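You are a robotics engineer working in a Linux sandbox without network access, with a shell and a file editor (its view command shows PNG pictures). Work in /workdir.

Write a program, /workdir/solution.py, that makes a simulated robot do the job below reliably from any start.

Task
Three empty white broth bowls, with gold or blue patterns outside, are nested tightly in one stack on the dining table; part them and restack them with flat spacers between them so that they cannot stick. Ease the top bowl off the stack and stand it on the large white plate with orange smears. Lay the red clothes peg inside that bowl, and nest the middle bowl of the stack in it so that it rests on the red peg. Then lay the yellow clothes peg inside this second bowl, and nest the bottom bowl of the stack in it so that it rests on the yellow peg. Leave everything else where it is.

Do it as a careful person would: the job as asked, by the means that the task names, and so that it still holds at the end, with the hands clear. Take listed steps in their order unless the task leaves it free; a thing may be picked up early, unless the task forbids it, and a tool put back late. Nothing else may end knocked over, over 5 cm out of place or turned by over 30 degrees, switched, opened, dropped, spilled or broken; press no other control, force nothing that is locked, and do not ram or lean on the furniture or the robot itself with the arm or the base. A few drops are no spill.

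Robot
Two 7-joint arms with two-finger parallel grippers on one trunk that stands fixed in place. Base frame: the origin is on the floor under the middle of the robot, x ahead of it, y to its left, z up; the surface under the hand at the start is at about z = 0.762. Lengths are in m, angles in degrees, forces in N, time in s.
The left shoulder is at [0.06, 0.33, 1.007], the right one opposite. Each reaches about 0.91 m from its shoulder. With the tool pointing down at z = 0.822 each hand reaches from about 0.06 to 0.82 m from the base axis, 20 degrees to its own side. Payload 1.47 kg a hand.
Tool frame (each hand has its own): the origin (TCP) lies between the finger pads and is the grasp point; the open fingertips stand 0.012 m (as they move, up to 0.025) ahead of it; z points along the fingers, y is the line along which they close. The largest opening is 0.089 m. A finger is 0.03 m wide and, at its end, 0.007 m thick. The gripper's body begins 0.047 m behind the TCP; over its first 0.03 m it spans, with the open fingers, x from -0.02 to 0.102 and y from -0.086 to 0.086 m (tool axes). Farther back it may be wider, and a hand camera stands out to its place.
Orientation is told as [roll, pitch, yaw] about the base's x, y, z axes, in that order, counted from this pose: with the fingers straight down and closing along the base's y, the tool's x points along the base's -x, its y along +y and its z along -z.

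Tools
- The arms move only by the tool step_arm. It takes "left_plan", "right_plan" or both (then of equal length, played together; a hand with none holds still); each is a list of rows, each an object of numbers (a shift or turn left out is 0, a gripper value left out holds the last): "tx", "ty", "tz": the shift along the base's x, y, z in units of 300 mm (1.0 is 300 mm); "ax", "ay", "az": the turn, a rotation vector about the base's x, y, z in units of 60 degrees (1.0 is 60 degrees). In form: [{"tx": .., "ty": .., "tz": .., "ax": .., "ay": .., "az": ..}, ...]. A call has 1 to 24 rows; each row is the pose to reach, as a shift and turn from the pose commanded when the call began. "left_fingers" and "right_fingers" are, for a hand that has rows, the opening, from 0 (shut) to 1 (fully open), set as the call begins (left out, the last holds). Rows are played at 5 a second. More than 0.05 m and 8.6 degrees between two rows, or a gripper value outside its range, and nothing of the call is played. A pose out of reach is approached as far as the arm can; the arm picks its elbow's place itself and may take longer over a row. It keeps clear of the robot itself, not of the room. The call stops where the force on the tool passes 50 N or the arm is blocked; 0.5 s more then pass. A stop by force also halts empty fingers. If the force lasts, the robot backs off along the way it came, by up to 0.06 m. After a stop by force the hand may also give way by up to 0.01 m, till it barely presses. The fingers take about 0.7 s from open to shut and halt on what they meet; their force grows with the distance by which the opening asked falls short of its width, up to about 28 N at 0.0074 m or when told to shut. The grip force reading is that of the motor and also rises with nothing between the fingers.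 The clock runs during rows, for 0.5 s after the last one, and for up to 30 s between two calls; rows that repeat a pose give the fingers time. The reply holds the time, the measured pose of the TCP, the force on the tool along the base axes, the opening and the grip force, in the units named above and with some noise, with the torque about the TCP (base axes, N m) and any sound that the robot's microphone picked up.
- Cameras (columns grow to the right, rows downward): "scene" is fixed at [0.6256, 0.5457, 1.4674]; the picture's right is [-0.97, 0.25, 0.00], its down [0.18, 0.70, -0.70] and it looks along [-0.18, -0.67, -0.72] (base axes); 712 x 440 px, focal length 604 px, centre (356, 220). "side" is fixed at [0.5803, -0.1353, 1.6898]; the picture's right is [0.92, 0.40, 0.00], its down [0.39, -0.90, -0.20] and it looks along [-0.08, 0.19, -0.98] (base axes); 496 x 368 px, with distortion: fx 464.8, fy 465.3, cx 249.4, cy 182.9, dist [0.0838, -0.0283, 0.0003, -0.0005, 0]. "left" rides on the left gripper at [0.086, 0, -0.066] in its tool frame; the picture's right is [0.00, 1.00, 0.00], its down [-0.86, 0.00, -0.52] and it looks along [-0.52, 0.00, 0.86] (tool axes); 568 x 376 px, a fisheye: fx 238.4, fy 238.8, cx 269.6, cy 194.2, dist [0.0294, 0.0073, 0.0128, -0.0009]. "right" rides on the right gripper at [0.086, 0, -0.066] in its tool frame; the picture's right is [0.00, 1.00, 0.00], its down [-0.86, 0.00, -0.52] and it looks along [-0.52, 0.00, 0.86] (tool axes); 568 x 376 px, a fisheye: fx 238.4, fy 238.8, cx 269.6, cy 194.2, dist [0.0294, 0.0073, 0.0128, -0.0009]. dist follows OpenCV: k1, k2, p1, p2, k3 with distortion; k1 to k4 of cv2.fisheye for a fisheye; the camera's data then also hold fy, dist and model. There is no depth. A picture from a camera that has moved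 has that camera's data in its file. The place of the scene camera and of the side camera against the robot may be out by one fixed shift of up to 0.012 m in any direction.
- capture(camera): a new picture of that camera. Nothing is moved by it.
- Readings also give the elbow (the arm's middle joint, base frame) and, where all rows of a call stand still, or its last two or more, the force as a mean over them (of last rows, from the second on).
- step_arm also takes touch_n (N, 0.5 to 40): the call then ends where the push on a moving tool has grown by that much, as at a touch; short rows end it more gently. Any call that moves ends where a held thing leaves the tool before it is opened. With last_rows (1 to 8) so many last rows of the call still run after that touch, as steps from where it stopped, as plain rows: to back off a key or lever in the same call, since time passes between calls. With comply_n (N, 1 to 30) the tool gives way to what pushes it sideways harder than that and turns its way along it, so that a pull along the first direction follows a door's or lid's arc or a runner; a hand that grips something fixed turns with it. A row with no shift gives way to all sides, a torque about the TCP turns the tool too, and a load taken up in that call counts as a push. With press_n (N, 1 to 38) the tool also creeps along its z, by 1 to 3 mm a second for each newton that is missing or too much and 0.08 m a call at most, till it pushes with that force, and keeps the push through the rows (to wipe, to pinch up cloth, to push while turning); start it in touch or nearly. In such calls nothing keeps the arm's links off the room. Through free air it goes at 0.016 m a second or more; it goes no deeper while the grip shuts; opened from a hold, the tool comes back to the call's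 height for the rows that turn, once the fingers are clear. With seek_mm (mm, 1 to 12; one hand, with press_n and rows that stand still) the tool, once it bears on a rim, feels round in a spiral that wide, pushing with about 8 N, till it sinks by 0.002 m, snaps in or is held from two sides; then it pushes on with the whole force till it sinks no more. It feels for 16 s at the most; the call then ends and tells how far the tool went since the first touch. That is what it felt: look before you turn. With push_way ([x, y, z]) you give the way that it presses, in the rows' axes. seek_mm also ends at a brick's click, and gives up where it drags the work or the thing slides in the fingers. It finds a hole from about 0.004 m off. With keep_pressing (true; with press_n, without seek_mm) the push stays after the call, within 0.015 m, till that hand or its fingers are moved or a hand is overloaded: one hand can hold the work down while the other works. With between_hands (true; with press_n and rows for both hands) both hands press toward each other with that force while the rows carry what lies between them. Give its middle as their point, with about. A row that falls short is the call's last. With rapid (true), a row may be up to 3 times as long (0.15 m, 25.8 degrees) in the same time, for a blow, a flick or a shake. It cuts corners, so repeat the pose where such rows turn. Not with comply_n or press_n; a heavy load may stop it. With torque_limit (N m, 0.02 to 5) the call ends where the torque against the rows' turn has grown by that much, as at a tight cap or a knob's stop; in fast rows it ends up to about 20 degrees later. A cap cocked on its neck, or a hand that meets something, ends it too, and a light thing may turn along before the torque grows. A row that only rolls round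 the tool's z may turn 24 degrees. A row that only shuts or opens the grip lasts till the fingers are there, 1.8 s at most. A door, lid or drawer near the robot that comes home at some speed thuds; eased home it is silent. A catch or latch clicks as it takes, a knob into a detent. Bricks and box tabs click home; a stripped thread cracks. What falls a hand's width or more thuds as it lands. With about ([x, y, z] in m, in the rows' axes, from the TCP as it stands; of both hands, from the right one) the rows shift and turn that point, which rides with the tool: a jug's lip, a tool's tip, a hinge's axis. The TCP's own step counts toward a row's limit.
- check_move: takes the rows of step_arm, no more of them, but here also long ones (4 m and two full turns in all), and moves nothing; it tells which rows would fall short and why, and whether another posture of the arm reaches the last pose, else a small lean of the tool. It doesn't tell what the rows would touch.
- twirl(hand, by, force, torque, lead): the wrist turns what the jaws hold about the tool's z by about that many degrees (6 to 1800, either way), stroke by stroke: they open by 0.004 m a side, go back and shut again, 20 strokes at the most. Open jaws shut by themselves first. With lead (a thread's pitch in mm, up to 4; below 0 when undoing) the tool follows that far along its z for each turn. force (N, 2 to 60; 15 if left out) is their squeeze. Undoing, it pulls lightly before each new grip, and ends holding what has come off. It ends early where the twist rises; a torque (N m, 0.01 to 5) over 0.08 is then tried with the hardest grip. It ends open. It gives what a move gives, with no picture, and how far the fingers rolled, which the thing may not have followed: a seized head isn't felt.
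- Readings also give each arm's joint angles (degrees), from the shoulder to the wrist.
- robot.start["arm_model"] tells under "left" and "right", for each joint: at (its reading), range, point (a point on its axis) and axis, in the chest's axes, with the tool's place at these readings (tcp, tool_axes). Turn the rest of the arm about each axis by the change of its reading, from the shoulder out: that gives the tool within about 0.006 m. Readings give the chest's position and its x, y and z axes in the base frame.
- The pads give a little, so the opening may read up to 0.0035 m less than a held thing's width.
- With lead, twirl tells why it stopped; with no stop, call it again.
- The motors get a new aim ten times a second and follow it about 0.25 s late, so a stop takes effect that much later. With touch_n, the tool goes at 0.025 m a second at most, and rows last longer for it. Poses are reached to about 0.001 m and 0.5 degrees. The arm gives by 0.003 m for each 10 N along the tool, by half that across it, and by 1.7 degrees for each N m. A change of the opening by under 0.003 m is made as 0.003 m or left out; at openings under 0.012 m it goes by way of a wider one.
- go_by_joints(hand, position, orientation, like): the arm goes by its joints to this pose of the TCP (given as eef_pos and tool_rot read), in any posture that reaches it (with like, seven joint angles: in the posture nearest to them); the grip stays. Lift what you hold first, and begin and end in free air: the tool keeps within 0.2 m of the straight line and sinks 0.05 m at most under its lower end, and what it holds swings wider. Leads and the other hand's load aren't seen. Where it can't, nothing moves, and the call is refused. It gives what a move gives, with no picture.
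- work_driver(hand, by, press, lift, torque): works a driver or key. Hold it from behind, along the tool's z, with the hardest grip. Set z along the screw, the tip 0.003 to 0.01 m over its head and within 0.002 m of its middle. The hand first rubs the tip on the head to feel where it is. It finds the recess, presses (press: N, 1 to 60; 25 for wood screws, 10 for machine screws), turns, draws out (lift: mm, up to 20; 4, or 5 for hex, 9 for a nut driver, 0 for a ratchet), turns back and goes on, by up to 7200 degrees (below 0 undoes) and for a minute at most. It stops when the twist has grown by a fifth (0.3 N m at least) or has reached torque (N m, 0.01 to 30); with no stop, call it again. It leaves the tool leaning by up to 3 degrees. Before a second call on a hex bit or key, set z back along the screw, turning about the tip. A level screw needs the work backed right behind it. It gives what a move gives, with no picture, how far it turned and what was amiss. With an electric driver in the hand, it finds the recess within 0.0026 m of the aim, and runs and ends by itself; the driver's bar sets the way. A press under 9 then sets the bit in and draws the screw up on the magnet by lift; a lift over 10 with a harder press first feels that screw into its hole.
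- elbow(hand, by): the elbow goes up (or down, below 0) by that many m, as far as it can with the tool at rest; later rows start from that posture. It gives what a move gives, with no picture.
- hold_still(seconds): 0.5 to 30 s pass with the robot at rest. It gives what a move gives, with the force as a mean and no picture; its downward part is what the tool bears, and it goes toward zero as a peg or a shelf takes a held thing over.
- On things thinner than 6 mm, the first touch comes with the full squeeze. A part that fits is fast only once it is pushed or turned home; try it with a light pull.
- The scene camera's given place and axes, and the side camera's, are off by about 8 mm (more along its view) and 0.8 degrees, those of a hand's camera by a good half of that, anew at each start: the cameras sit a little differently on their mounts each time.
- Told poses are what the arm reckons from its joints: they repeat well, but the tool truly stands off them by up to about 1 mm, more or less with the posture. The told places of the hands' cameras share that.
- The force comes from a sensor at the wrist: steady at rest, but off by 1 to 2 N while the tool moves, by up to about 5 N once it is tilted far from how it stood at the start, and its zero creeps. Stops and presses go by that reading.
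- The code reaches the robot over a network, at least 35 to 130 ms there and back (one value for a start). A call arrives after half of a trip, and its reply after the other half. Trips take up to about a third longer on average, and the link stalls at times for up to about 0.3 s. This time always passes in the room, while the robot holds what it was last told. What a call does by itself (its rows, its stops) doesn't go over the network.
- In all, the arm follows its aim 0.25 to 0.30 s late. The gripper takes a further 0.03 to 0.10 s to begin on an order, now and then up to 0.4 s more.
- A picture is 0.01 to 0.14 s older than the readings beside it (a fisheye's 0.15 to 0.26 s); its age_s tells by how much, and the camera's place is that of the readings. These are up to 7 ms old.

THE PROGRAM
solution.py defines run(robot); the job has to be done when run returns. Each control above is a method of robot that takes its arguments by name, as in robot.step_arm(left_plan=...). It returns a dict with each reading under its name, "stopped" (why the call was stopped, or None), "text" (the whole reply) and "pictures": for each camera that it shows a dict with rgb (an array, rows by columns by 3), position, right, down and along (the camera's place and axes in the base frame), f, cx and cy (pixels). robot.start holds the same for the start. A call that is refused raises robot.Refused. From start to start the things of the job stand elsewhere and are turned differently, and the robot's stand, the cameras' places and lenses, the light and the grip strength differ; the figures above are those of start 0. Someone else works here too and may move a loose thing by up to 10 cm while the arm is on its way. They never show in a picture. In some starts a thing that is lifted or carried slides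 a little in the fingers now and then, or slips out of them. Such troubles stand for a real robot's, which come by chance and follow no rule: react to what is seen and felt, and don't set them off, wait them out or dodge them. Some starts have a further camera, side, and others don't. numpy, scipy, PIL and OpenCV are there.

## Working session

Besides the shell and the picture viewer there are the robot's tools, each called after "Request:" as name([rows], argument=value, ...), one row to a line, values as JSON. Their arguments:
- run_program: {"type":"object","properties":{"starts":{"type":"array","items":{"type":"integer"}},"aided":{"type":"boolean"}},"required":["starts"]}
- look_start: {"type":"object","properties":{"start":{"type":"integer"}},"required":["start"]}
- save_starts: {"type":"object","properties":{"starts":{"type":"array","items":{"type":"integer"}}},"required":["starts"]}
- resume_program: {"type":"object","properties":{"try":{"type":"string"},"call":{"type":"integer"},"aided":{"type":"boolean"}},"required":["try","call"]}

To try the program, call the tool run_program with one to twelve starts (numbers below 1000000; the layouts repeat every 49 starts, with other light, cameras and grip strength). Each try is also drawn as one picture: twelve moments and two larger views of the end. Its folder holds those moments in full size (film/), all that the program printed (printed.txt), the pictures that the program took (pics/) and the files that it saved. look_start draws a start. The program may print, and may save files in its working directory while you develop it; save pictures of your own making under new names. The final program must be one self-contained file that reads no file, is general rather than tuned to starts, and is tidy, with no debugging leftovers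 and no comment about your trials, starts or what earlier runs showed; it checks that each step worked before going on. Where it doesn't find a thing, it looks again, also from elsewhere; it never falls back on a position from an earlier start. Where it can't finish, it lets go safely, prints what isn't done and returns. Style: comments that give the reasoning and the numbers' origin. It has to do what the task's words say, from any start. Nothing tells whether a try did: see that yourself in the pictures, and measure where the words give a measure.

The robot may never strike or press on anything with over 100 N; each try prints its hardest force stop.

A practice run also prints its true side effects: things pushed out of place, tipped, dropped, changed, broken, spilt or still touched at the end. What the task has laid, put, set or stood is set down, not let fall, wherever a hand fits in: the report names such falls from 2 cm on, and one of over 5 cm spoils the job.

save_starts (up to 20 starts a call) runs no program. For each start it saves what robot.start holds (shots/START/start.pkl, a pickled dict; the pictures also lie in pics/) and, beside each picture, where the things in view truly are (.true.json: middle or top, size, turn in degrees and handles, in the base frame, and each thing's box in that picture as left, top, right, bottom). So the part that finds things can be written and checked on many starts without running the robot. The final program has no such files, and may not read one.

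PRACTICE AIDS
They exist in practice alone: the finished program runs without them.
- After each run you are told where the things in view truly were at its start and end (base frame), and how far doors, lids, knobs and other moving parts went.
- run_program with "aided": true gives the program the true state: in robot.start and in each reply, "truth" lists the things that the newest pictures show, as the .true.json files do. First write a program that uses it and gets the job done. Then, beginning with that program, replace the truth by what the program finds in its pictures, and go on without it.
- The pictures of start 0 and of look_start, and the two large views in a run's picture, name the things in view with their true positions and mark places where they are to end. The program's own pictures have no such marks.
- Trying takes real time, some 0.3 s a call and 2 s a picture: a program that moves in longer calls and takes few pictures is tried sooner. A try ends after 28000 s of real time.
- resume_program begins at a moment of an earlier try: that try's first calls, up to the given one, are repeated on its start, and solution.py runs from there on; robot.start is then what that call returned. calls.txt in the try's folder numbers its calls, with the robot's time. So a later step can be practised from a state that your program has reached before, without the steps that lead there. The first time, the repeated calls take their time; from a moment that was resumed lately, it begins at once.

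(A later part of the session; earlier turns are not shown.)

```bash
cd /workdir && cat src/c_vision.py
```

```text
# ---------------------------------------------------------------- pictures

FIELD = np.radians(64)                  # the fisheye's image circle ends a little beyond this
COVERED = 255

# Colour measures are ratios, so that shadows and the exposure drop out; the offsets tame the grain.
COLOURS = {
    "white": lambda r, g, b: np.log((g + b) / 2 + 20),
    "warm": lambda r, g, b: np.log(r + 20),
    "red": lambda r, g, b: np.log((r + 15) / (g + 15)),
    "yellow": lambda r, g, b: np.log((np.minimum(r, g) + 15) / (b + 15)),
}


def sample(image, pixels, order=1):
    return map_coordinates(image, [pixels[..., 1], pixels[..., 0]], order=order, mode="nearest")


@dataclass
class Camera:
    """A lens at a place; the columns of `axes` are the picture's right, down and viewing direction."""
    lens: dict
    at: np.ndarray
    axes: np.ndarray

    def corrected(self, error):
        """The camera shifted and turned in its own axes."""
        return Camera(self.lens, self.at + self.axes @ error[:3], self.axes @ turn(error[3:]))

    def project(self, points):
        """Pixels of the points, by OpenCV's lens models; far outside the picture if out of view."""
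        x, y, z = np.moveaxis((points - self.at) @ self.axes, -1, 0)
        lens, radius = self.lens, np.maximum(np.hypot(x, y), 1e-9)
        angle, k = np.arctan2(radius, z), lens.get("dist", np.zeros(5))
        if lens.get("model") == "fisheye":
            spread = angle * np.polyval([k[3], k[2], k[1], k[0], 1], angle ** 2)
        else:
            spread = np.tan(np.minimum(angle, FIELD))
            spread = spread * np.polyval([k[4], k[1], k[0], 1], np.minimum(spread ** 2, 1))
        scale = np.where(angle < np.radians(88), spread, 5) / radius
        return np.stack([lens["cx"] + lens["f"] * x * scale, lens["cy"] + lens.get("fy", lens["f"]) * y * scale], -1)

    def normals(self, points, along, outward):
        """Pixels of points on an edge that runs `along`, and the edge's outward normals in the picture."""
        pixels = self.project(points)
        normal = unit((self.project(points + 1e-4 * unit(along)) - pixels)[:, ::-1] * [1, -1])
        return pixels, normal * np.sign(np.sum((self.project(points + 1e-4 * outward) - pixels) * normal, 1))[:, None]


def find_edges(image, pixels, normals, reach, rises=0.0):
    """The sharpest fall of the image within `reach` pixels along each normal: its place and its size.
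    A rise counts as that share of a fall."""
    offsets = np.arange(-reach - 1, reach + 1.01, 0.25)
    profile = sample(image, pixels[:, None] + offsets[:, None] * normals[:, None])
    falls, offsets = profile[:, :-8] - profile[:, 8:], offsets[4:-4]
    falls = np.maximum(falls, -rises * falls) if rises else falls
    best = np.argmax(falls * (1 - 0.3 * (offsets / reach) ** 2), 1)
    rows = np.arange(len(best))
    inner = np.clip(best, 2, len(offsets) - 3)
    before, middle, after = falls[rows, inner - 2], falls[rows, inner], falls[rows, inner + 2]
    shift = 0.25 * (after - before) / np.maximum(2 * middle - before - after, 1e-9)
    return pixels + (offsets[inner] + np.clip(shift, -0.5, 0.5))[:, None] * normals, np.where(best == inner, middle, 0)


def mount_error(camera, pictures, width):
    """How a hand camera truly sits, from the outline of the open fingers, which are black and at a known
    place. The camera is in tool axes. Averaging pictures from several poses evens out the background."""
    half, thick, tip, inner = 0.0147, 0.0076, fingertip(width) - 0.0013, width / 2
    edges = (((half, inner + 0.002, tip), (half, inner + thick - 0.002, tip), 3, (0, 0, 1)),
             ((half - 0.004, inner, tip), (0.004 - half, inner, tip), 9, (0, -1, 0.5)),
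             ((-half, inner, tip - 0.005), (-half, inner, tip - 0.034), 12, (0, -1, 0)),
             ((half, inner + thick, tip - 0.003), (half, inner + thick, tip - 0.014), 6, (0, 1, 0)))
    outline = np.array([(point, np.subtract(end, begin), outward) for begin, end, count, outward in edges
                        for point in np.linspace(begin, end, count)])
    points, along, outward = np.concatenate([outline, outline * [1, -1, 1]]).transpose(1, 0, 2)
    dark = -np.mean(pictures, (0, 3))

    # A search over shifts, most of which lie along the view, then a fit of all six errors.
    across = np.arange(-0.014, 0.0141, 0.001)
    shifts = np.stack(combinations(across, across, np.arange(-0.024, 0.0241, 0.0015)), 1)
    pixels = camera.project(points - (shifts @ camera.axes.T)[:, None])
    normals, blurred = camera.normals(points, along, outward)[1], gaussian_filter(np.log(20 - dark), 1.2)
    steps = sample(blurred, pixels + 2 * normals) - sample(blurred, pixels - 2 * normals)
    error = np.r_[shifts[np.clip(steps, -1, 0.6).mean(1).argmax()], 0, 0, 0]
    for reach in (4, 2.5):
        pixels, normals = camera.corrected(error).normals(points, along, outward)
        found, size = find_edges(gaussian_filter(dark, 0.6), pixels, normals, reach)

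        def misfit(trial):
            off = np.sum((camera.corrected(trial).project(points) - found) * normals, 1)
            return np.r_[off[size > 8] / 0.4, trial[:3] / 0.006, trial[3:] / 0.006]

        error = least_squares(misfit, error, loss="soft_l1", x_scale=0.005).x
    return error


class View:
    """A picture with its camera, and a map of its parts that the robot or tall things cover."""

    def __init__(self, rgb, camera, spheres):
        self.camera = camera
        self.rgb = cv2.GaussianBlur(rgb.astype(np.float32), (0, 0), 0.7)
        self.colours = {name: measure(*np.moveaxis(self.rgb, -1, 0)) for name, measure in COLOURS.items()}
        around = level(np.linspace(0, 2 * np.pi, 48, endpoint=False))
        self.robot = np.full(rgb.shape[:2], COVERED, np.uint8)
        self.paint(self.robot, camera.at + (np.sin(FIELD) * around + np.cos(FIELD) * UP) @ camera.axes.T, 0)
        self.robot[:2] = self.robot[-2:] = self.robot[:, :2] = self.robot[:, -2:] = COVERED
        for centre, radius in zip(*spheres):
            ray = centre - camera.at
            if ray @ camera.axes[:, 2] > radius + 0.004:
                self.paint(self.robot, centre + 1.1 * radius * around[::4] @ swing(UP, unit(ray)).T, COVERED)
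        self.labels = self.robot

    def paint(self, image, points, label, margin=0):
        outline = cv2.convexHull(np.rint(self.camera.project(points)).astype(np.int32))
        cv2.fillConvexPoly(image, outline, label)
        if margin:
            cv2.polylines(image, [outline], True, label, 2 * margin)

    def cover(self, mug, handle, bowls):
        """Mark what the mug and the bowls hide. The opening of bowl number n is labelled n + 1."""
        labels, angles = np.zeros_like(self.robot), np.linspace(0, 2 * np.pi, 36, endpoint=False)
        for rim in sorted([*bowls, *[mug] * bool(mug)], key=lambda ring: -np.linalg.norm(ring.centre - self.camera.at)):
            out = rim.outward(angles)
            if rim is mug:
                self.paint(labels, np.vstack([rim.centre + MUG_R * out, rim.centre + MUG_FOOT * out - MUG_H * UP]),
                           COVERED, 2)
                self.paint(labels, np.vstack([rim.centre + reach * level(handle) - depth * UP + 0.008 * out
                                              for reach, depth in ((MUG_R, 0.008), (MUG_HANDLE - 0.008, 0.012),
                                                                   (MUG_HANDLE - 0.008, 0.06), (MUG_R, 0.085))]),
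                           COVERED, 2)
            else:
                self.paint(labels, np.vstack([rim.centre + (r + BOWL_THICK / 2) * out + (h - BOWL_H) * rim.axis
                                              for r, h in BOWL_WALL]), COVERED, 2)
                self.paint(labels, rim.centre + (BOWL_R - BOWL_THICK) * out,
                           1 + [rim is other for other in bowls].index(True))
        self.labels = np.maximum(labels, self.robot)

    def look(self, image, points, label=0):
        """The image's values at the points, and whether each of them is in sight."""
        pixels = self.camera.project(points)
        return sample(image, pixels), sample(self.labels, pixels, 0) == label

    def detail(self, points):
        """A weight for how near and how squarely the points of a level surface are seen."""
        ray = self.camera.at - points
        return (0.3 * ray[..., 2] / np.sum(ray ** 2, -1)) ** 4


# ---------------------------------------------------------------- finding rims

# The edge that shows: its radius and depth under the top, its colour measure, the fall across it that counts
# in full, and how much a rise counts. A tipped bowl's inside is shaded, so it may be darker than what lies behind.
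Kind = namedtuple("Kind", "radius depth colour fall rises", defaults=[0.0])
BOWL = Kind(0.0805, 0.0012, "white", 0.10)
TIPPED = Kind(0.0805, 0.0012, "warm", 0.10, 0.7)
PLATE = Kind(0.1002, 0.0036, "white", 0.10)
SAUCER = Kind(0.0752, 0.0030, "white", 0.10)
MUG = Kind(0.0422, 0.0013, "red", 0.5)
STANDING = dict(rise=0.001, tilt=0.003)     # how free the fit is for a thing that stands on the table
SURE = 0.6
PEG_CONTRAST = 0.25


def ring_candidates(views, kind, heights, count):
    """The places where most of a level circle of that size lies on an edge in all views."""
    step, angles = 2 * CELL, np.linspace(0, 2 * np.pi, 40, endpoint=False)
    margin = int(kind.radius / step) + 3
    scores = []
    for height in heights:
        points = area_points(height - kind.depth, step, margin * step)
        rows, columns = np.subtract(points.shape[:2], 2 * margin)
        support, seen = np.zeros((2, rows, columns))
        for view in views:
            values, visible = view.look(view.colours[kind.colour], points)
            slope = np.gradient(values)
            weight = visible * view.detail(points) ** 0.25
            for cos, sin, _ in level(angles):
                i, j = margin + np.rint(kind.radius / step * np.array([cos, sin])).astype(int)
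                part = np.s_[i:i + rows, j:j + columns]
                fall = -(slope[0][part] * cos + slope[1][part] * sin)
                aslant = np.abs(slope[1][part] * cos - slope[0][part] * sin)
                support += weight[part] * np.clip((fall - aslant) / kind.fall * 2, 0, 1)
                seen += weight[part]
        scores.append(support / (seen + 0.5 * len(angles)))
    scores, found = np.array(scores), []
    for _ in range(count):
        k, i, j = np.unravel_index(scores.argmax(), scores.shape)
        found.append(Ring(np.array([AREA_X[0] + i * step, AREA_Y[0] + j * step, heights[k]])))
        scores[:, max(i - 6, 0):i + 7, max(j - 6, 0):j + 7] = 0
    return found


def facing(view, ring):
    """From 0 for a view of a bowl's outside, or along its rim's plane, to 1 for a good view into it."""
    return np.clip((unit(view.camera.at - ring.centre) @ ring.axis - 0.15) / 0.3, 0, 1)


def tipped_candidates(views, place):
    """The likely rims of any tilt within 0.1 of a place. Each view's edges are drawn out along its rays;
    a rim is a circle that lies on edges while a smaller one, on the plain inside, doesn't."""
    step, margin = 0.004, 21
    low, high = np.r_[place[:2] - 0.1, TABLE + 0.064], np.r_[place[:2] + 0.1, TABLE + 0.156]
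    lines = [np.arange(a - margin * step, b + margin * step, step) for a, b in zip(low, high)]
    points, size = np.stack(np.meshgrid(*lines, indexing="ij"), -1), [len(line) - 2 * margin for line in lines]
    volumes = np.zeros((len(views), 2, *points.shape[:3]), np.float32)
    for view, volume in zip(views, volumes):
        slopes = np.hypot(*np.gradient(cv2.GaussianBlur(np.log(view.rgb + 20), (0, 0), 1.0), axis=(0, 1)))
        edges, visible = view.look(np.minimum(slopes.max(-1) / 0.03, 1), points)
        volume[:] = edges * visible, visible
    best, axes = np.zeros(size), np.tile(UP, (*size, 1))
    for tilt in np.radians(np.arange(12, 70, 6)):
        for heading in np.linspace(0, 2 * np.pi, int(60 * np.sin(tilt)), endpoint=False):
            ring = Ring((low + high) / 2, np.cos(tilt) * UP + np.sin(tilt) * level(heading))
            volume = np.tensordot(np.float32([facing(view, ring) for view in views]), volumes, 1)
            out = ring.outward(np.linspace(0, 2 * np.pi, 40, endpoint=False))
            outer, inner = (sum(volume[:, i:i + size[0], j:j + size[1], k:k + size[2]]
                                for i, j, k in margin + np.rint(radius / step * out).astype(int))
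                            for radius in (BOWL_R, 0.8 * BOWL_R))
            score = outer[0] / (outer[1] + len(out)) - (inner[0] + 0.2 * len(out)) / (inner[1] + len(out))
            axes[score > best], best = ring.axis, np.maximum(score, best)
    found = []
    while best.max() > 0.28 and len(found) < 5:
        index = np.unravel_index(best.argmax(), size)
        found.append(Ring(low + step * np.array(index), axes[index]))
        best[tuple(slice(max(i - 3, 0), i + 4) for i in index)] = 0
    return found


def fit_ring(views, kind, guess, reaches=(5, 3, 2), rise=0.02, tilt=0.2):
    """Fit a rim to the edges near a guess; `rise` and `tilt` say how free it is in those ways.
    Gives the rim, the share of its visible part that lies on an edge, and how many whole rims that part amounts to."""
    angles = np.linspace(0, 2 * np.pi, 90, endpoint=False)

    # The unknowns are the rim's shift and tilt, and a shift of each picture: the arm's own errors
    # move a whole picture by a few tenths of a pixel, which must not count against the fit.
    shifts = np.full(2 * len(views), 0.3)
    spread, change = np.r_[0.05, 0.05, rise, tilt, tilt, shifts], np.zeros(5 + len(shifts))

    def ring_at(trial):
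        return Ring(guess.centre + trial[:3], turn([*trial[3:5], 0]) @ guess.axis)

    def circle(ring):
        return ring.centre - kind.depth * ring.axis + kind.radius * ring.outward(angles)

    for reach in (*reaches, 1.5):
        ring = ring_at(change)
        out, points = ring.outward(angles), circle(ring)
        nudged = np.array([circle(ring_at(change[:5] + 1e-4 * step)) for step in np.eye(5)])
        slopes = np.zeros((len(views), len(angles), len(change)))
        offsets, weights, visible = np.zeros((3, len(views), len(angles)))
        for n, view in enumerate(views):
            pixels, normals = view.camera.normals(points, np.cross(ring.axis, out), out)
            slopes[n, :, :5] = np.sum((view.camera.project(nudged) - pixels) * normals, -1).T / 1e-4
            slopes[n, :, 5 + 2 * n:7 + 2 * n] = normals
            pixels += change[5 + 2 * n:7 + 2 * n]
            found, size = find_edges(view.colours[kind.colour], pixels, normals, reach, kind.rises)
            offsets[n], visible[n] = np.sum((pixels - found) * normals, 1), sample(view.labels, pixels, 0) == 0
            visible[n] *= kind is not TIPPED or facing(view, ring) > 0.5
            if kind is TIPPED or kind is BOWL and np.linalg.norm(view.camera.at - ring.centre) < 0.25:
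                # Close up or aslant, the patterned outer wall shows under the near side of the rim and misleads.
                visible[n] *= np.sum(unit(view.camera.at - points) * (out - 0.3 * ring.axis), 1) < 0.03
            weights[n] = visible[n] * np.clip(size / kind.fall, 0, 1)
        step, flat = np.zeros_like(change), slopes.reshape(-1, len(change))
        for scale in np.geomspace(reach / 2, 0.5, 5):       # reweighted least squares, ever less tolerant
            trust = (weights ** 2 / (1 + ((offsets + slopes @ step) / scale) ** 2)).ravel() / 0.5 ** 2
            step = -np.linalg.solve(flat.T * trust @ flat + np.diag(spread ** -2.0),
                                    flat.T @ (trust * offsets.ravel()) + change / spread ** 2)
        change += step
    detail = np.array([view.detail(ring.centre) for view in views]) ** 0.25
    on_edge = np.minimum(2 * weights, 1) * (np.abs(offsets + slopes @ step) < 1)
    return ring_at(change), detail @ on_edge.sum(1) / max(detail @ visible.sum(1), 1e-9), visible.mean(1).sum()


def rough_ring(views, guess, pivot, shift, tilt):
    """Search a bowl's rim farther from a guess than a fit can reach: try many shifts, and
    tilts about the pivot, then ever smaller ones round the best."""
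    random, best = np.random.default_rng(0), guess
    for share in (1, 0.5, 0.25, 0.12):
        trials = random.normal(size=(1500, 6)) * share * np.repeat([shift, tilt], 3)
        trials[0] = 0
        rotations = turn(trials[:, 3:])
        centres = pivot + rotations @ (best.centre - pivot) + trials[:, :3]
        out = best.outward(np.linspace(0, 2 * np.pi, 36, endpoint=False)) @ rotations.transpose(0, 2, 1)
        score = 0
        for view in views:
            inner, outer = (view.look(view.colours["white"], centres[:, None] + (BOWL.radius + side) * out)
                            for side in np.array([-1, 1]) * (0.0015 + 0.003 * share))
            falls = np.clip((inner[0] - outer[0]) / BOWL.fall, -0.5, 1)
            score = score + view.detail(guess.centre) ** 0.25 * np.sum(falls * inner[1] * outer[1], 1)
        best = Ring(centres[score.argmax()], rotations[score.argmax()] @ best.axis)
    return best


def find_standing(views, kind, height):
    """The clearest rim of that kind and height on the table, or None."""
    fits = [fit_ring(views, kind, guess, **STANDING) for guess in ring_candidates(views, kind, [TABLE + height], 3)]
    ring, support, sight = max(fits, key=lambda fit: fit[1] * min(fit[2], 1.2))
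    return Ring(np.r_[ring.centre[:2], TABLE + height]) if support > SURE and sight > 0.8 else None


def find_bowls(views, mug, handle, sites):
    """The top rims of all bowls; round the sites also those of bowls that have slipped and lie askew. Each
    rim that is found is marked in the views, so that one partly behind it is judged by the rest."""
    found = []
    for kind, reaches, least in ((TIPPED, (6, 4, 3, 2), 1.6), (BOWL, (5, 3, 2), 1.1)):
        guesses = (ring_candidates(views, BOWL, np.arange(BOWL_H, BOWL_H + 0.065, NESTED / 2) + TABLE, 5)
                   if kind is BOWL else [guess for site in sites for guess in tipped_candidates(views, site)])
        while True:
            fits = [fit_ring(views, kind, guess, reaches) for guess in guesses
                    if all(gap(guess.centre, rim.centre) > 0.04 for rim in found)]
            fits = [(support, ring) for ring, support, sight in fits
                    if support > SURE and support * sight > least and ring.centre[2] > TABLE + BOWL_H - 0.012
                    and (kind is BOWL or ring.askew)]
            if not fits:
                break
            found.append(max(fits, key=lambda fit: fit[0])[1])
            for view in views:
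                view.cover(mug, handle, found)
    return tuple(found)


def mosaic(views, colour, points, labels=0, reference=None):
    """A colour measure at the points, as a mean over the views that see them; NaN where none does.
    With a reference, each view's values are counted from its median over that part of the points."""
    total = weight = 0
    for view in views:
        values, visible = view.look(view.colours[colour], points, labels)
        if reference is not None and np.any(visible & reference):
            values -= np.median(values[visible & reference])
        share = visible * view.detail(points)
        total, weight = total + share * values, weight + share
    return np.where(weight > 0, total / np.maximum(weight, 1e-12), np.nan)


def is_smeared(views, plate):
    """Whether there is orange on the plate. The saucer's purple smears aren't yellow at all."""
    radius, angle = combinations(np.arange(0.01, 0.085, 0.004), np.linspace(0, 2 * np.pi, 90))
    yellow = mosaic(views, "yellow", plate.centre + radius[:, None] * level(angle) - (PLATE_H - PLATE_FLOOR) * UP)
    return np.mean(yellow > np.median(yellow[np.isfinite(yellow)]) + 0.1) > 0.01 if np.isfinite(yellow).any() else False


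def find_handle(views, mug):
    """The heading in which the mug's colour shows beside it, at the handle's top, in every view."""
    angles = np.radians(np.arange(0, 360, 1.5))
    points = mug.centre - 0.014 * UP + np.arange(0.055, 0.074, 0.003)[:, None, None] * level(angles)
    values, visible = np.transpose([view.look(view.colours["red"], points) for view in views], (1, 0, 2, 3))
    least = np.where(visible > 0, values, np.inf).min(0)
    return angles[gaussian_filter(np.where(np.isfinite(least), least, 0).mean(0), 3, mode="wrap").argmax()]


def find_scene(views, sites=()):
    """The mug, the bowls and the plate; tall things first, since they hide parts of the lower ones."""
    for view in views:
        view.cover(None, 0, ())
    mug = find_standing(views, MUG, MUG_H)
    handle = find_handle(views, mug) if mug else 0.0
    for view in views:
        view.cover(mug, handle, ())
    bowls = find_bowls(views, mug, handle, sites)
    return Scene(find_standing(views, PLATE, PLATE_H), mug, handle, bowls=bowls)


# ---------------------------------------------------------------- finding pegs and the other things

def disc(radius):
    size = 2 * int(round(radius / CELL)) + 1
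    return cv2.getStructuringElement(cv2.MORPH_ELLIPSE, (size, size))


def peg_shows(view, scene, colour, peg):
    """How much more of the colour a view shows on the peg than beside it; None if it is out of sight."""
    along, across = combinations(np.linspace(-0.42, 0.42, 15) * PEG_L, (-0.017, -0.004, 0.004, 0.017))
    points = peg.centre + along[:, None] * level(peg.heading) + across[:, None] * level(peg.heading + np.pi / 2)
    values, visible = view.look(view.colours[colour], points, scene.bowl_at(peg.centre))
    on, beside = visible & (np.abs(across) < 0.01), visible & (np.abs(across) > 0.01)
    return np.mean(values[on]) - np.median(values[beside]) if on.sum() > 9 and beside.sum() > 3 else None


def find_peg(views, scene, colour):
    """The clearest streak of that colour that has a peg's size, or None."""
    points = area_points(0)
    points[..., 2] = scene.support(points) + PEG_H / 2
    values = mosaic(views, colour, points, scene.bowl_at(points))
    seen = np.isfinite(values)

    # The top-hat filter keeps what is narrower than 0.03. Where nothing is seen, the nearest
    # value stands in, so that no narrow leftovers of wide things arise there.
    nearest = distance_transform_edt(~seen, return_distances=False, return_indices=True)
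    contrast = cv2.morphologyEx(np.float32(np.nan_to_num(values[tuple(nearest)])), cv2.MORPH_TOPHAT, disc(0.016)) * seen
    best, most = None, PEG_CONTRAST
    for threshold in (0.2, 0.3, 0.45, 0.6):
        # The closing bridges the steel spring in the peg's middle.
        blobs = cv2.connectedComponents(cv2.morphologyEx(np.uint8(contrast > threshold), cv2.MORPH_CLOSE, disc(0.004)))[1]
        for index in np.flatnonzero(np.bincount(blobs.ravel())[1:] > 0.3 * PEG_L * PEG_W / CELL ** 2) + 1:
            part = blobs == index
            part &= contrast > 0.25 * np.percentile(contrast[part], 90)
            places = points[part][:, :2]
            axes = np.linalg.eigh(np.cov(places.T, aweights=contrast[part]))[1][:, ::-1]
            low, high = np.percentile(places @ axes, [0.5, 99.5], 0)
            length, width = high - low
            if abs(length - PEG_L) > 0.015 or width > 0.028:
                continue
            centre = np.r_[axes @ [(low[0] + high[0]) / 2, np.average(places @ axes[:, 1], weights=contrast[part])], 0]
            peg = Peg(centre + (scene.support(centre) + PEG_H / 2) * UP, np.arctan2(axes[1, 0], axes[0, 0]))

            # Something on the floor lines up with a place on the table from one viewpoint only.
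            shows = sorted(filter(None, (peg_shows(view, scene, colour, peg) for view in views)), reverse=True)
            agreed = shows[min(len(views), 2) - 1:]
            if agreed and agreed[0] > most + 0.05 * (best is not None):
                best, most = peg, agreed[0]
    return best


def peg_overhang(view, colour, end, along):
    """How much farther than expected a held peg's end on the camera's side sticks out; 0 if that doesn't show.
    Seen from above against a white bowl, the end's lower edge is where the colour stops."""
    offsets, across = np.arange(-0.02, 0.0201, 0.0005), unit(np.cross(UP, along))
    points = (end - PEG_H / 2 * np.cross(along, across) + offsets[:, None, None] * along
              + np.arange(-0.009, 0.0091, 0.0005)[:, None] * across)
    profile = view.look(view.colours[colour], points)[0].max(1)
    falls = profile[:-4] - profile[4:]
    return offsets[2:-2][falls.argmax()] if falls.max() > 0.15 else 0.0


def convex(mask):
    return cv2.fillConvexPoly(np.zeros(mask.shape, np.uint8), cv2.convexHull(cv2.findNonZero(np.uint8(mask))), 1)


def map_table(views, scene, pegs):
    """Maps of the distance from the low things, and of how far the table top surely goes on."""
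    points = area_points(TABLE)
    known = gap(points, scene.plate.centre) < PLATE_R + 0.006
    for rim in scene.bowls:
        known |= gap(points, rim.centre) < BOWL_R
    if scene.mug:
        known |= line_gap(points, scene.mug.centre, scene.handle, 0, MUG_HANDLE) < 0.015
        known |= gap(points, scene.mug.centre) < MUG_R + 0.006
    for peg in pegs:
        known |= line_gap(points, peg.centre, peg.heading, -PEG_L / 2, PEG_L / 2) < 0.016
    between_things = (convex(known) > 0) & ~known

    # The cloth is a pale blue-grey. A place is taken if it is far darker or redder than that in all
    # views; the white saucer can't be told from glare like this, so it is found by its rim.
    taken = np.zeros_like(known)
    for height in (0.004, LOW_H - 0.005):
        seen, free = np.zeros(known.shape, int), np.zeros_like(known)
        for view in views:
            pixels = view.camera.project(points + height * UP)
            visible = sample(view.labels, pixels, 0) == 0
            if np.sum(visible & between_things) > 300:
                white, red = (sample(view.colours[name], pixels) for name in ("white", "red"))
                seen += visible
                free |= (visible & (white > np.median(white[visible & between_things]) - 0.8)
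                         & (red < np.percentile(red[visible & between_things], 30) + 0.2))
        taken |= (seen > 1) & ~free
    taken = cv2.morphologyEx(np.uint8(taken & ~known), cv2.MORPH_OPEN, disc(0.004))
    saucer = find_standing(views, SAUCER, PLATE_H)
    if saucer:
        taken[gap(points, saucer.centre) < SAUCER.radius] = 1

    # The table is convex, so it goes on between the things that stand on it, and a little beyond
    # them where it is still bright; the floor and the hanging cloth are darker.
    bright = np.uint8(mosaic(views, "white", points, reference=between_things) > -0.2)
    bright = cv2.morphologyEx(bright, cv2.MORPH_OPEN, disc(0.012))
    top = convex((bright > 0) & (distance_transform_edt(1 - convex(known)) * CELL < 0.07))
    return distance_transform_edt(1 - taken) * CELL, distance_transform_edt(top) * CELL
```

```bash
cd /workdir && cat src/d_plan.py
```

```text
# ---------------------------------------------------------------- choosing grasps

ROOMY, TIGHT = 0.018, 0.003             # clearance that is ample, and the least that is accepted
HOVER = TABLE + 0.235                   # a TCP this high clears everything, also on go_by_joints' dip
OWN_SIDE = 0.27                         # an arm may cross the middle by this much; the other waits beyond
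DRAG_GRID = 0.015
RIM_OPENING = BOWL_THICK + 0.019
RELEASE = PEG_W + 0.010                 # opening that frees a peg and stays off a bowl's wall
EASY = 7.0                              # a pinch that costs less is not worth improving on
REGRASP = 2.0                           # the cost of laying a peg aside to take it anew
RISES = (0.012, 0.025, 0.04, 0.06, 0.085)
LEANS = np.radians(np.arange(-16, 65, 4))
EASES = np.radians([0, 4, 8, 12])


@dataclass
class Plan:
    """A pose at which a hand takes or leaves something, reached from straight above."""
    hand: str
    at: np.ndarray
    axes: np.ndarray
    width: float
    cost: float
    clearance: float
    joints: np.ndarray                  # the posture at the hovering height above it
    point: np.ndarray = None            # where the fingers meet a peg, or where its middle is laid
    hold: tuple = None


# How a peg lies in the fingers: the hand's heading and lean as it took it, and how far ahead
# of the peg's middle it is pinched.
Hold = namedtuple("Hold", "heading lean ahead")


def hovering(at):
    return np.maximum(at + 0.07 * UP, [-np.inf, -np.inf, HOVER])


def crowding(clearance):
    """The cost of a clearance: nothing when ample, 1 at 0.013, 9 at the least."""
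    return np.where(clearance >= TIGHT, (np.maximum(ROOMY - clearance, 0) / 0.005) ** 2, np.inf)


class Planner:
    """Rates candidate poses of the hands in a scene. A cost of 1 stands for a mild drawback."""

    def __init__(self, arms, scene):
        self.arms, self.scene = arms, scene

    def rate(self, hand, at, axes, widths, floor=TABLE, slide=np.zeros(3), posture=None, budget=np.inf):
        """The cost of crowding and of reach for coming down to each pose, sliding on by `slide` and
        going up again; also the clearance and the posture above. What exceeds the budget is dropped.
        With a load the arm comes straight from a given posture, since it can't unwind its wrist on the way."""
        arm, count = self.arms[hand], len(at)
        budget, widths = np.broadcast_to(budget, count), np.broadcast_to(widths, count)
        places = np.linspace(0, 1, 1 + int(np.ceil(np.linalg.norm(slide) / 0.015)))[:, None] * slide
        ends = places[[0, -1]] if len(places) > 1 else places
        reach = np.min([arm.spare_reach(at + end, axes) for end in ends], 0)
        cost = np.where(reach > 0.003, (np.maximum(0.02 - reach, 0) / 0.015) ** 2, np.inf)
        for pose in self.scene.tried:   # something that wasn't seen may be in the way there
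            apart = np.hstack([(at - pose.at) / 0.05, turn_between(pose.axes, axes) / np.radians(45)])
            cost += 3 * np.exp(-np.sum(apart ** 2, 1))
        clear, postures = np.full(count, np.inf), np.zeros((count, 7))
        live = np.flatnonzero(cost < budget)
        for offset in [*places, *(end + rise * UP for rise in RISES for end in ends)]:
            for width in np.unique(widths[live]):
                part = live[widths[live] == width]
                clear[part] = np.minimum(
                    clear[part], self.scene.hand_clearance(at[part] + offset, axes[part], width, floor))
            live = live[cost[live] + crowding(clear[live]) < budget[live]]
        total = np.full(count, np.inf)
        if len(live):
            at, axes = at[live], axes[live]
            joints, reached = (arm.solve(at, axes) if posture is None else
                               arm.follow(np.tile(posture, (len(at), 1)), at, axes, 60))
            spare, side = np.full(len(live), np.pi), np.sign(arm.shoulder[1])
            for place in [*(at + end for end in ends[::-1]), hovering(at)]:
                joints, there = arm.follow(joints, place, axes)
                centres, radii = arm.spheres(joints)
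                reached &= there & (side * centres[..., 1] - radii > -OWN_SIDE).all(1)
                clear[live] = np.minimum(clear[live], self.scene.clearance(centres, radii))
                spare = np.minimum(spare, np.minimum(joints - arm.low, arm.high - joints).min(1))
            reached &= side * at[:, 1] - 0.08 > -OWN_SIDE
            strain = (np.maximum(np.radians(40) - spare, 0) / np.radians(25)) ** 2
            total[live] = np.where(reached, cost[live] + crowding(clear[live]) + strain, np.inf)
            postures[live] = joints
        return total, clear, postures

    def cheapest(self, hand, at, axes, widths, cost, limit=np.inf, **way):
        """The index and the Plan of the candidate with the least cost under the limit, or None.
        Candidates are rated in the order of their own cost, till that alone rules out the rest."""
        best, widths, order = None, np.broadcast_to(widths, len(at)), np.argsort(cost, kind="stable")
        order = order[(cost[order] < limit) & (self.arms[hand].spare_reach(at[order], axes[order]) > 0)]
        for first in range(0, len(order), 120):
            batch = order[first:first + 120]
            if cost[batch[0]] >= limit:
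                break
            extra, clear, joints = self.rate(hand, at[batch], axes[batch], widths[batch],
                                             budget=limit - cost[batch], **way)
            k = np.argmin(cost[batch] + extra)
            i = batch[k]
            if cost[i] + extra[k] < limit:
                limit = cost[i] + extra[k]
                best = i, Plan(hand, at[i], axes[i], widths[i], limit, clear[k], joints[k])
        return best

    def bowl_grasp(self, rim, seat, ribs, depth):
        """Choose the hand and the rib, such that the bowl can also be set on its seat; `ribs` holds
        a rib's heading here and there."""
        taking = Planner(self.arms, self.scene.without_nest(rim))
        setting = Planner(self.arms, self.scene.without_nest(seat, SPACED))
        around, flip = combinations(np.arange(0, 2 * np.pi, RIBS), (1, -1))
        angle, seat_angle = ribs[0] + around, ribs[1] + around
        apart = np.abs(wrapped(angle[:, None] - seat_angle))
        carry = np.where((flip[:, None] == flip) & (apart < 2.5 * RIBS), (apart / np.radians(60)) ** 2, np.inf)
        best = None
        for hand in HANDS:
            at, axes = rim_poses(rim, angle, flip, depth)
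            cost, clear, joints = taking.rate(hand, at, axes, RIM_OPENING)
            if rim.askew:
                cost += taking.rate(hand, *rim_poses(rim.lifted(), angle, flip, depth), BOWL_THICK)[0]
            cost += (setting.rate(hand, *rim_poses(seat, seat_angle, flip, depth), RIM_OPENING)[0] + carry).min(1)
            # From its own side the hand leaves the other one a free view; a tilted rim is freest where it is high.
            cost += 0.5 - 0.5 * np.sin(angle) * np.sign(self.arms[hand].shoulder[1])
            cost += 2 * gap(self.arms[hand].shoulder, rim.centre)
            cost -= 4 * rim.outward(angle)[:, 2] / np.sin(max(rim.tilt, ASKEW))
            i = cost.argmin()
            if cost[i] < (best.cost if best else np.inf):
                best = Plan(hand, at[i], axes[i], RIM_OPENING, cost[i], clear[i], joints[i], hold=(angle[i], flip[i], depth))
        return best

    def bowl_drop(self, hand, joints, pose, rim, seat, rib):
        """Choose the pose that sets the held bowl level on its seat, however it now hangs in the fingers,
        with the rib that is held in line with the given one."""
        out = swing(rim.axis, UP) @ (pose.at - rim.centre)
        turning = wrapped(rib - np.arctan2(out[1], out[0]), RIBS) + RIBS * np.arange(-2, 3)
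        rotations = turn(np.outer(turning, UP)) @ swing(rim.axis, UP)
        at, axes = seat.centre + rotations @ (pose.at - rim.centre), rotations @ pose.axes
        found = self.cheapest(hand, at, axes, RIM_OPENING, (turning / np.radians(60)) ** 2, posture=joints)
        return found and found[1]

    def route(self, hand, joints, start, end, width, load, step):
        """Poses that carry a load (spheres in tool axes) from above `start` to above `end`: as low as
        is clear, so that it can't fall far, and round the mug, where it would be lost. None if there is no way."""
        arm, options = self.arms[hand], []
        count = len(between(start, end, step)) + 2
        share = (1 - np.cos(np.linspace(0, np.pi, count + 1)))[:, None] / 2
        axes = turn(share * turn_between(start.axes, end.axes)) @ start.axes
        across = unit(np.cross(UP, end.at - start.at))
        heights = np.arange(max(start.at[2], end.at[2]), hovering(start.at)[2] + 0.03, 0.006)
        for height, bulge in zip(*combinations(heights, (0, -0.04, 0.04, -0.08, 0.08))):
            at = start.at + share * (end.at - start.at) + np.sin(np.pi * share) * bulge * across
            at[:, 2] = height
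            carried = at[:, None] + load[0] @ axes.transpose(0, 2, 1)
            clear = min(self.scene.hand_clearance(at, axes, width).min(), self.scene.clearance(carried, load[1]).min())
            if clear > 0.012 and arm.spare_reach(at, axes).min() > 0.003:
                path = carried.mean(1)
                risk = area_value(self.scene.bare, path) < 0.02
                if self.scene.mug:
                    risk |= gap(path, self.scene.mug.centre) < MUG_R + 0.025
                options.append((height + 0.3 * abs(bulge) + 0.4 * risk.mean(), at))
        for _, at in sorted(options, key=lambda option: option[0])[:8]:
            posture = joints[None]
            for pose in zip(at, axes):
                posture, there = arm.follow(posture, pose[0][None], pose[1][None])
                if not there[0] or self.scene.clearance(*arm.spheres(posture))[0] < 0.008:
                    break
            else:
                return [Pose(*pose) for pose in zip(at, axes)]
        return None


class PegPlanner(Planner):
    """Plans how a peg gets into the middle of a bowl, where its ends rest on the rising floor."""

    def __init__(self, arms, scene, bowl):
        super().__init__(arms, scene)
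        self.floor = bowl.centre[2] - BOWL_H + bowl_floor(PEG_L / 2)
        self.spot = np.r_[bowl.centre[:2], self.floor + PEG_H / 2]

        # The cost of getting there, by hand and lean: a far bowl is out of an upright hand's reach.
        lean, heading = combinations(LEANS, np.radians(np.arange(0, 360, 20)))
        poses, outside = pinch_poses(self.spot, heading, lean, self.floor), Planner(arms, scene.without(bowl))
        self.reach = {hand: outside.rate(hand, *poses, RELEASE, self.floor)[0].reshape(len(LEANS), -1).min(1)
                      for hand in HANDS}

    def hands_near(self, peg):
        return sorted(HANDS, key=lambda hand: gap(self.arms[hand].shoulder, peg.centre))

    def laying_cost(self, hand, lean, ahead):
        """What it costs to lay a peg that is held in each of these ways into the bowl."""
        reach = np.interp(lean[:, None] - np.outer(np.sign(lean), EASES), LEANS, np.minimum(self.reach[hand], 99))
        return np.min(reach + [fitting_costs(*hold) for hold in zip(lean, ahead)], 1)

    def grasp(self, peg, hand, limit=np.inf, rough=False):
        """Choose how to pinch a peg. A far peg needs a leaning hand, and one that lies across the
        reach is taken askew: the flat pads turn it square as they shut."""
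        every = 2 if rough else 1
        along, skew, lean, flip, slack = combinations(
            np.arange(-0.028, 0.029, 0.007)[::every], np.radians(np.arange(-45, 46, 7.5))[::every],
            LEANS[::every], (0, np.pi), (0.011, 0.006))
        floor = peg.centre[2] - PEG_H / 2
        points = peg.centre + along[:, None] * level(peg.heading)
        at, axes = pinch_poses(points, peg.heading + skew + flip, lean, floor)

        # The opening has to let the part of the pad that reaches down pass the peg on both sides.
        slope = np.maximum(np.abs(np.tan(lean)), 1e-6)
        pad = np.minimum(2 * FINGER_HALF / np.cos(lean), PEG_H * (slope + 1 / slope))
        widths = pad * np.abs(np.tan(skew)) + (PEG_W + 2 * slack) / np.cos(skew)
        widths = 0.004 * np.ceil(widths / 0.004 - 0.1)

        # A hold that won't go into a bowl costs a second pinch.
        ahead = along * np.cos(flip)
        cost = ((lean / np.radians(50)) ** 2 + (skew / np.radians(40)) ** 2 + (along / 0.024) ** 2
                + 0.8 * (slack < 0.01) + np.minimum(self.laying_cost(hand, lean, ahead), REGRASP))

        # Taken askew near its end, a peg would be squeezed out from between the pads; all the more
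        # since the fingertips move ahead as they shut.
        advance = (fingertip(PEG_W) - fingertip(widths)) * np.sin(lean)
        cost[(np.abs(ahead - advance) + 0.025 * np.abs(np.sin(skew)) > 0.03) | (widths > JAW_MAX)] = np.inf

        # Turning square and going up, the peg's ends must not catch on anything.
        if floor < TABLE + 0.002:
            for share, rise in ((0.5, 0), (1, 0), (1, 0.03), (1, 0.06), (1, 0.09)):
                for end in (-PEG_L / 2, PEG_L / 2):
                    ends = points + (end - along)[:, None] * level(peg.heading + share * skew) + rise * UP
                    cost[((skew != 0) | (rise > 0)) & (self.scene.distance(ends) < PEG_W / 2)] += 4

        found = self.cheapest(hand, at, axes, widths, cost, limit, floor=floor)
        if not found:
            return None
        i, plan = found
        plan.point, plan.hold = points[i], Hold(peg.heading + skew[i] + flip[i], lean[i], ahead[i])
        return plan

    def drag(self, peg, limit):
        """Find how to slide a peg under a fingertip to where it can be pinched: one finger needs
        far less room than two, and the hand may be rolled any way. The peg's way is searched on a
        grid. Gives the Plan for the first stretch that one pose of the hand can do, and its slide."""
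        along, heading, lean, spin, widths = combinations(
            (-0.027, -0.014, 0, 0.014, 0.027), np.radians(np.arange(-180, 180, 7.5)),
            np.radians(np.arange(4, 69, 4)), np.radians(np.arange(-120, 121, 20)), (0, 0.05, JAW_MAX))
        hand = self.hands_near(peg)[0]
        arm = self.arms[hand]
        axes = tool_axes(heading, lean) @ turn(np.outer(spin, UP))
        points = peg.centre + PEG_H / 2 * UP + along[:, None] * level(peg.heading)
        at = points - lowest_tip(axes, widths)
        own = 0.3 * (lean / np.radians(35)) ** 2 + 0.3 * (along / 0.027) ** 2 + 0.2 * (widths > 0)
        outward = level(heading) @ (peg.centre - arm.shoulder) > 0
        one_finger = (widths == 0) | (np.abs(axes[:, 2, 1]) * widths > 0.012)
        line = np.linspace(-0.5, 0.5, 7)[:, None] * PEG_L * level(peg.heading)
        room = min(self.scene.distance(peg.centre + line).min(), 0.014)
        edge = min(area_value(self.scene.bare, peg.centre + line).min(), 0.015)

        def slide_to(node):
            return DRAG_GRID * np.array([*node, 0])

        @lru_cache(maxsize=None)
        def holds(node):
            """The cost of each pose of the hand with the peg at that node."""
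            there, centre = at + slide_to(node), peg.centre + slide_to(node)
            cost = np.full(len(at), np.inf, np.float32)
            if node != (0, 0) and (self.scene.distance(centre + line).min() < room
                                   or area_value(self.scene.bare, centre + line).min() < edge):
                return cost
            live = np.flatnonzero(outward & one_finger)
            live = live[arm.spare_reach(there[live], axes[live]) > 0.004]
            for width in np.unique(widths[live]):
                part = live[widths[live] == width]
                for every in (23, 5, 1):
                    clear = self.scene.hand_clearance(there[part], axes[part], width, every=every)
                    total = own[part] + crowding(clear)
                    keep = np.argsort(total, kind="stable")[:min(np.isfinite(total).sum(), 400 * every)]
                    part, total = part[keep], total[keep]
                cost[part] = total
            return cost

        # Dijkstra's search; a step costs its length, more where the hand is crowded.
        best, queue, done = None, [(1.0, [(0, 0)])], set()
        while queue and queue[0][0] < limit and len(done) < 60:
            cost, path = heapq.heappop(queue)
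            node = path[-1]
            if node in done:
                continue
            done.add(node)
            for taker in self.hands_near(peg) if len(path) > 1 else ():
                grasp = self.grasp(Peg(peg.centre + slide_to(node), peg.heading), taker, limit - cost, rough=True)
                if grasp:
                    best, limit = path, cost + grasp.cost
            if best is path and limit - cost < EASY:
                break
            for step in zip(*combinations((-1, 0, 1), (-1, 0, 1))):
                after = (node[0] + step[0], node[1] + step[1])
                if after not in done and np.hypot(*after) * DRAG_GRID < 0.17:
                    hold = np.maximum(holds(node), holds(after)).min()
                    if np.isfinite(hold):
                        heapq.heappush(queue, (cost + np.hypot(*step) * (0.3 + 0.15 * hold), path + [after]))
        if best is None:
            return None

        choice = None
        for count in range(1, len(best)):
            slide = slide_to(best[count])
            cost = np.max([holds(node) for node in best[:count + 1]], 0)
            found = self.cheapest(hand, at, axes, widths, np.where(np.isfinite(cost), own, np.inf), slide=slide)
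            if found and (choice is None or found[1].cost < choice[0].cost + 1):
                choice = replace(found[1], point=points[found[0]]), slide
        return choice

    def lay(self, grasp, spots, cost, floor):
        """Choose how to lay the peg, once it is held by that grasp, with its middle on one of the spots."""
        spot, turning, ease = combinations(np.arange(len(spots)), np.radians(np.arange(-170, 171, 10)), EASES)
        heading = grasp.hold.heading + turning
        at, axes, own = laying_poses(spots[spot], heading, grasp.hold, ease)
        cost = cost(spots[spot], heading) + own + (turning / np.radians(120)) ** 2
        found = self.cheapest(grasp.hand, at, axes, RELEASE, cost, 2 * EASY, floor=floor, posture=grasp.joints)
        return found and replace(found[1], point=spots[spot[found[0]]])

    def lay_aside(self, grasp):
        """Lay the peg on bare table where a hand that reaches the bowl can take it again, more upright."""
        takers = [self.arms[hand] for hand in HANDS if self.reach[hand][LEANS < np.radians(30)].min() < EASY]
        spots = area_points(TABLE + PEG_H / 2)[::8, ::8].reshape(-1, 3)
        spots = spots[(self.scene.distance(spots) > PEG_L / 2 + 0.004)
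                      & (area_value(self.scene.bare, spots) > 0.025)]

        def regrasp(spot, heading):
            cost = np.full(len(spot), np.inf)
            for lean in np.radians([0, 12, 24]):
                at, axes = pinch_poses(spot, heading, lean + 0 * heading, TABLE)
                near = np.flatnonzero(np.max([arm.spare_reach(at, axes) for arm in takers], 0) > 0.02)
                clear = self.scene.hand_clearance(at[near], axes[near], PEG_W + 0.022, every=3)
                cost[near] = np.minimum(cost[near], crowding(clear) + lean)
            line = spot + np.linspace(-0.5, 0.5, 5)[:, None, None] * PEG_L * level(heading)
            room = np.min([self.scene.distance(line + rise * UP) for rise in (0, 0.05, 0.1)], (0, 1)) - PEG_W
            edge = area_value(self.scene.bare, line).min(0)
            return cost + crowding(room) + 4 * gap(spot, grasp.point) + (np.maximum(0.025 - edge, 0) / 0.012) ** 2

        return self.lay(grasp, spots, regrasp, TABLE) if takers and len(spots) else None

    def move(self, peg):
        """The cheapest pinch with its lay: in the bowl or, failing that, aside."""
        best, limit = (None, None), np.inf
        for hand in self.hands_near(peg):
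            grasp = self.grasp(peg, hand, limit)
            if not grasp:
                continue
            lay = self.lay(grasp, self.spot[None], lambda spot, heading: 0.0, self.floor)
            if not lay or lay.cost > EASY or fitting_costs(grasp.hold.lean, grasp.hold.ahead).min() > REGRASP:
                aside = self.lay_aside(grasp)
                lay = replace(aside, cost=aside.cost + REGRASP) if aside else lay
            if lay and grasp.cost + lay.cost < limit:
                best, limit = (grasp, lay), grasp.cost + lay.cost
        return best


def rim_poses(rim, angle, flip, depth):
    """Poses with the fingers astride a bowl's wall, which slopes in by 20 degrees, `depth` under the rim."""
    out, slope = rim.outward(angle), np.radians(20)
    z = -np.cos(slope) * rim.axis - np.sin(slope) * out
    y = np.asarray(flip)[..., None] * (np.cos(slope) * out - np.sin(slope) * rim.axis)
    at = rim.centre + BOWL_WALL[-1][0] * out + (depth - fingertip(BOWL_THICK)) * z
    return Pose(at, np.stack([np.cross(y, z), y, z], -1))


def lowest_tip(axes, width):
    """From the TCP to where the fingertips will touch: a corner, or the middle of a nearly level edge."""
    corners = [np.stack(np.broadcast_arrays(x * FINGER_HALF, y * (width / 2 + out), fingertip(width)), -1)
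               for x, y, out in zip(*combinations((-1, 1), (-1, 1), (0, FINGER_THICK)))]
    corners = np.stack(corners, -2) @ np.swapaxes(axes, -1, -2)
    weights = np.exp((corners[..., 2].min(-1, keepdims=True) - corners[..., 2]) / 0.002)
    return np.sum(corners * weights[..., None], -2) / weights.sum(-1)[..., None]


def pinch_poses(points, heading, lean, floor):
    """Poses at which the pads pinch a peg at `points`, with their lowest corner on the floor.
    Of a leaning pad only a triangle reaches down beside the peg; its centroid is what holds."""
    axes = tool_axes(heading, lean)
    tip = fingertip(PEG_W)
    inset = np.minimum(FINGER_HALF, PEG_H / 3 / np.maximum(np.abs(np.sin(lean)), 1e-6))
    centroid = np.stack([-np.sign(lean) * (FINGER_HALF - inset), 0 * lean, tip - PEG_H / 3 + 0 * lean], -1)
    at = points - np.einsum("nij,nj->ni", axes, centroid)
    at[:, 2] = floor + tip * np.cos(lean) + FINGER_HALF * np.abs(np.sin(lean))
    return at, axes


def laying_poses(spots, heading, hold, ease):
    """Poses that lay a held peg with its middle on the spots, and their cost. The hand stands
    more upright by `ease` than when it took the peg; one end then touches first."""
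    (at,), (axes,) = pinch_poses(hold.ahead * level([0.0]), 0.0, np.array([hold.lean]), -PEG_H / 2)
    middle, axes = -at @ axes, tool_axes(heading, hold.lean - np.sign(hold.lean) * ease)
    return spots + np.outer(PEG_L / 2 * np.sin(ease), UP) - axes @ middle, axes, (ease / np.radians(8)) ** 2


@lru_cache(maxsize=None)
def fitting_costs(lean, ahead):
    """For each of the EASES, the cost of fitting the hand into a bowl with a peg that it holds like this."""
    scene, floor = Scene(bowls=(Ring((TABLE + BOWL_H) * UP),)), TABLE + bowl_floor(PEG_L / 2)
    at, axes, cost = laying_poses((floor + PEG_H / 2) * UP, 0 * EASES, Hold(0.0, lean, ahead), EASES)
    clear = np.min([scene.hand_clearance(at + rise * UP, axes, RELEASE, floor) for rise in (0, *RISES)], 0)
    return cost + crowding(clear)
```

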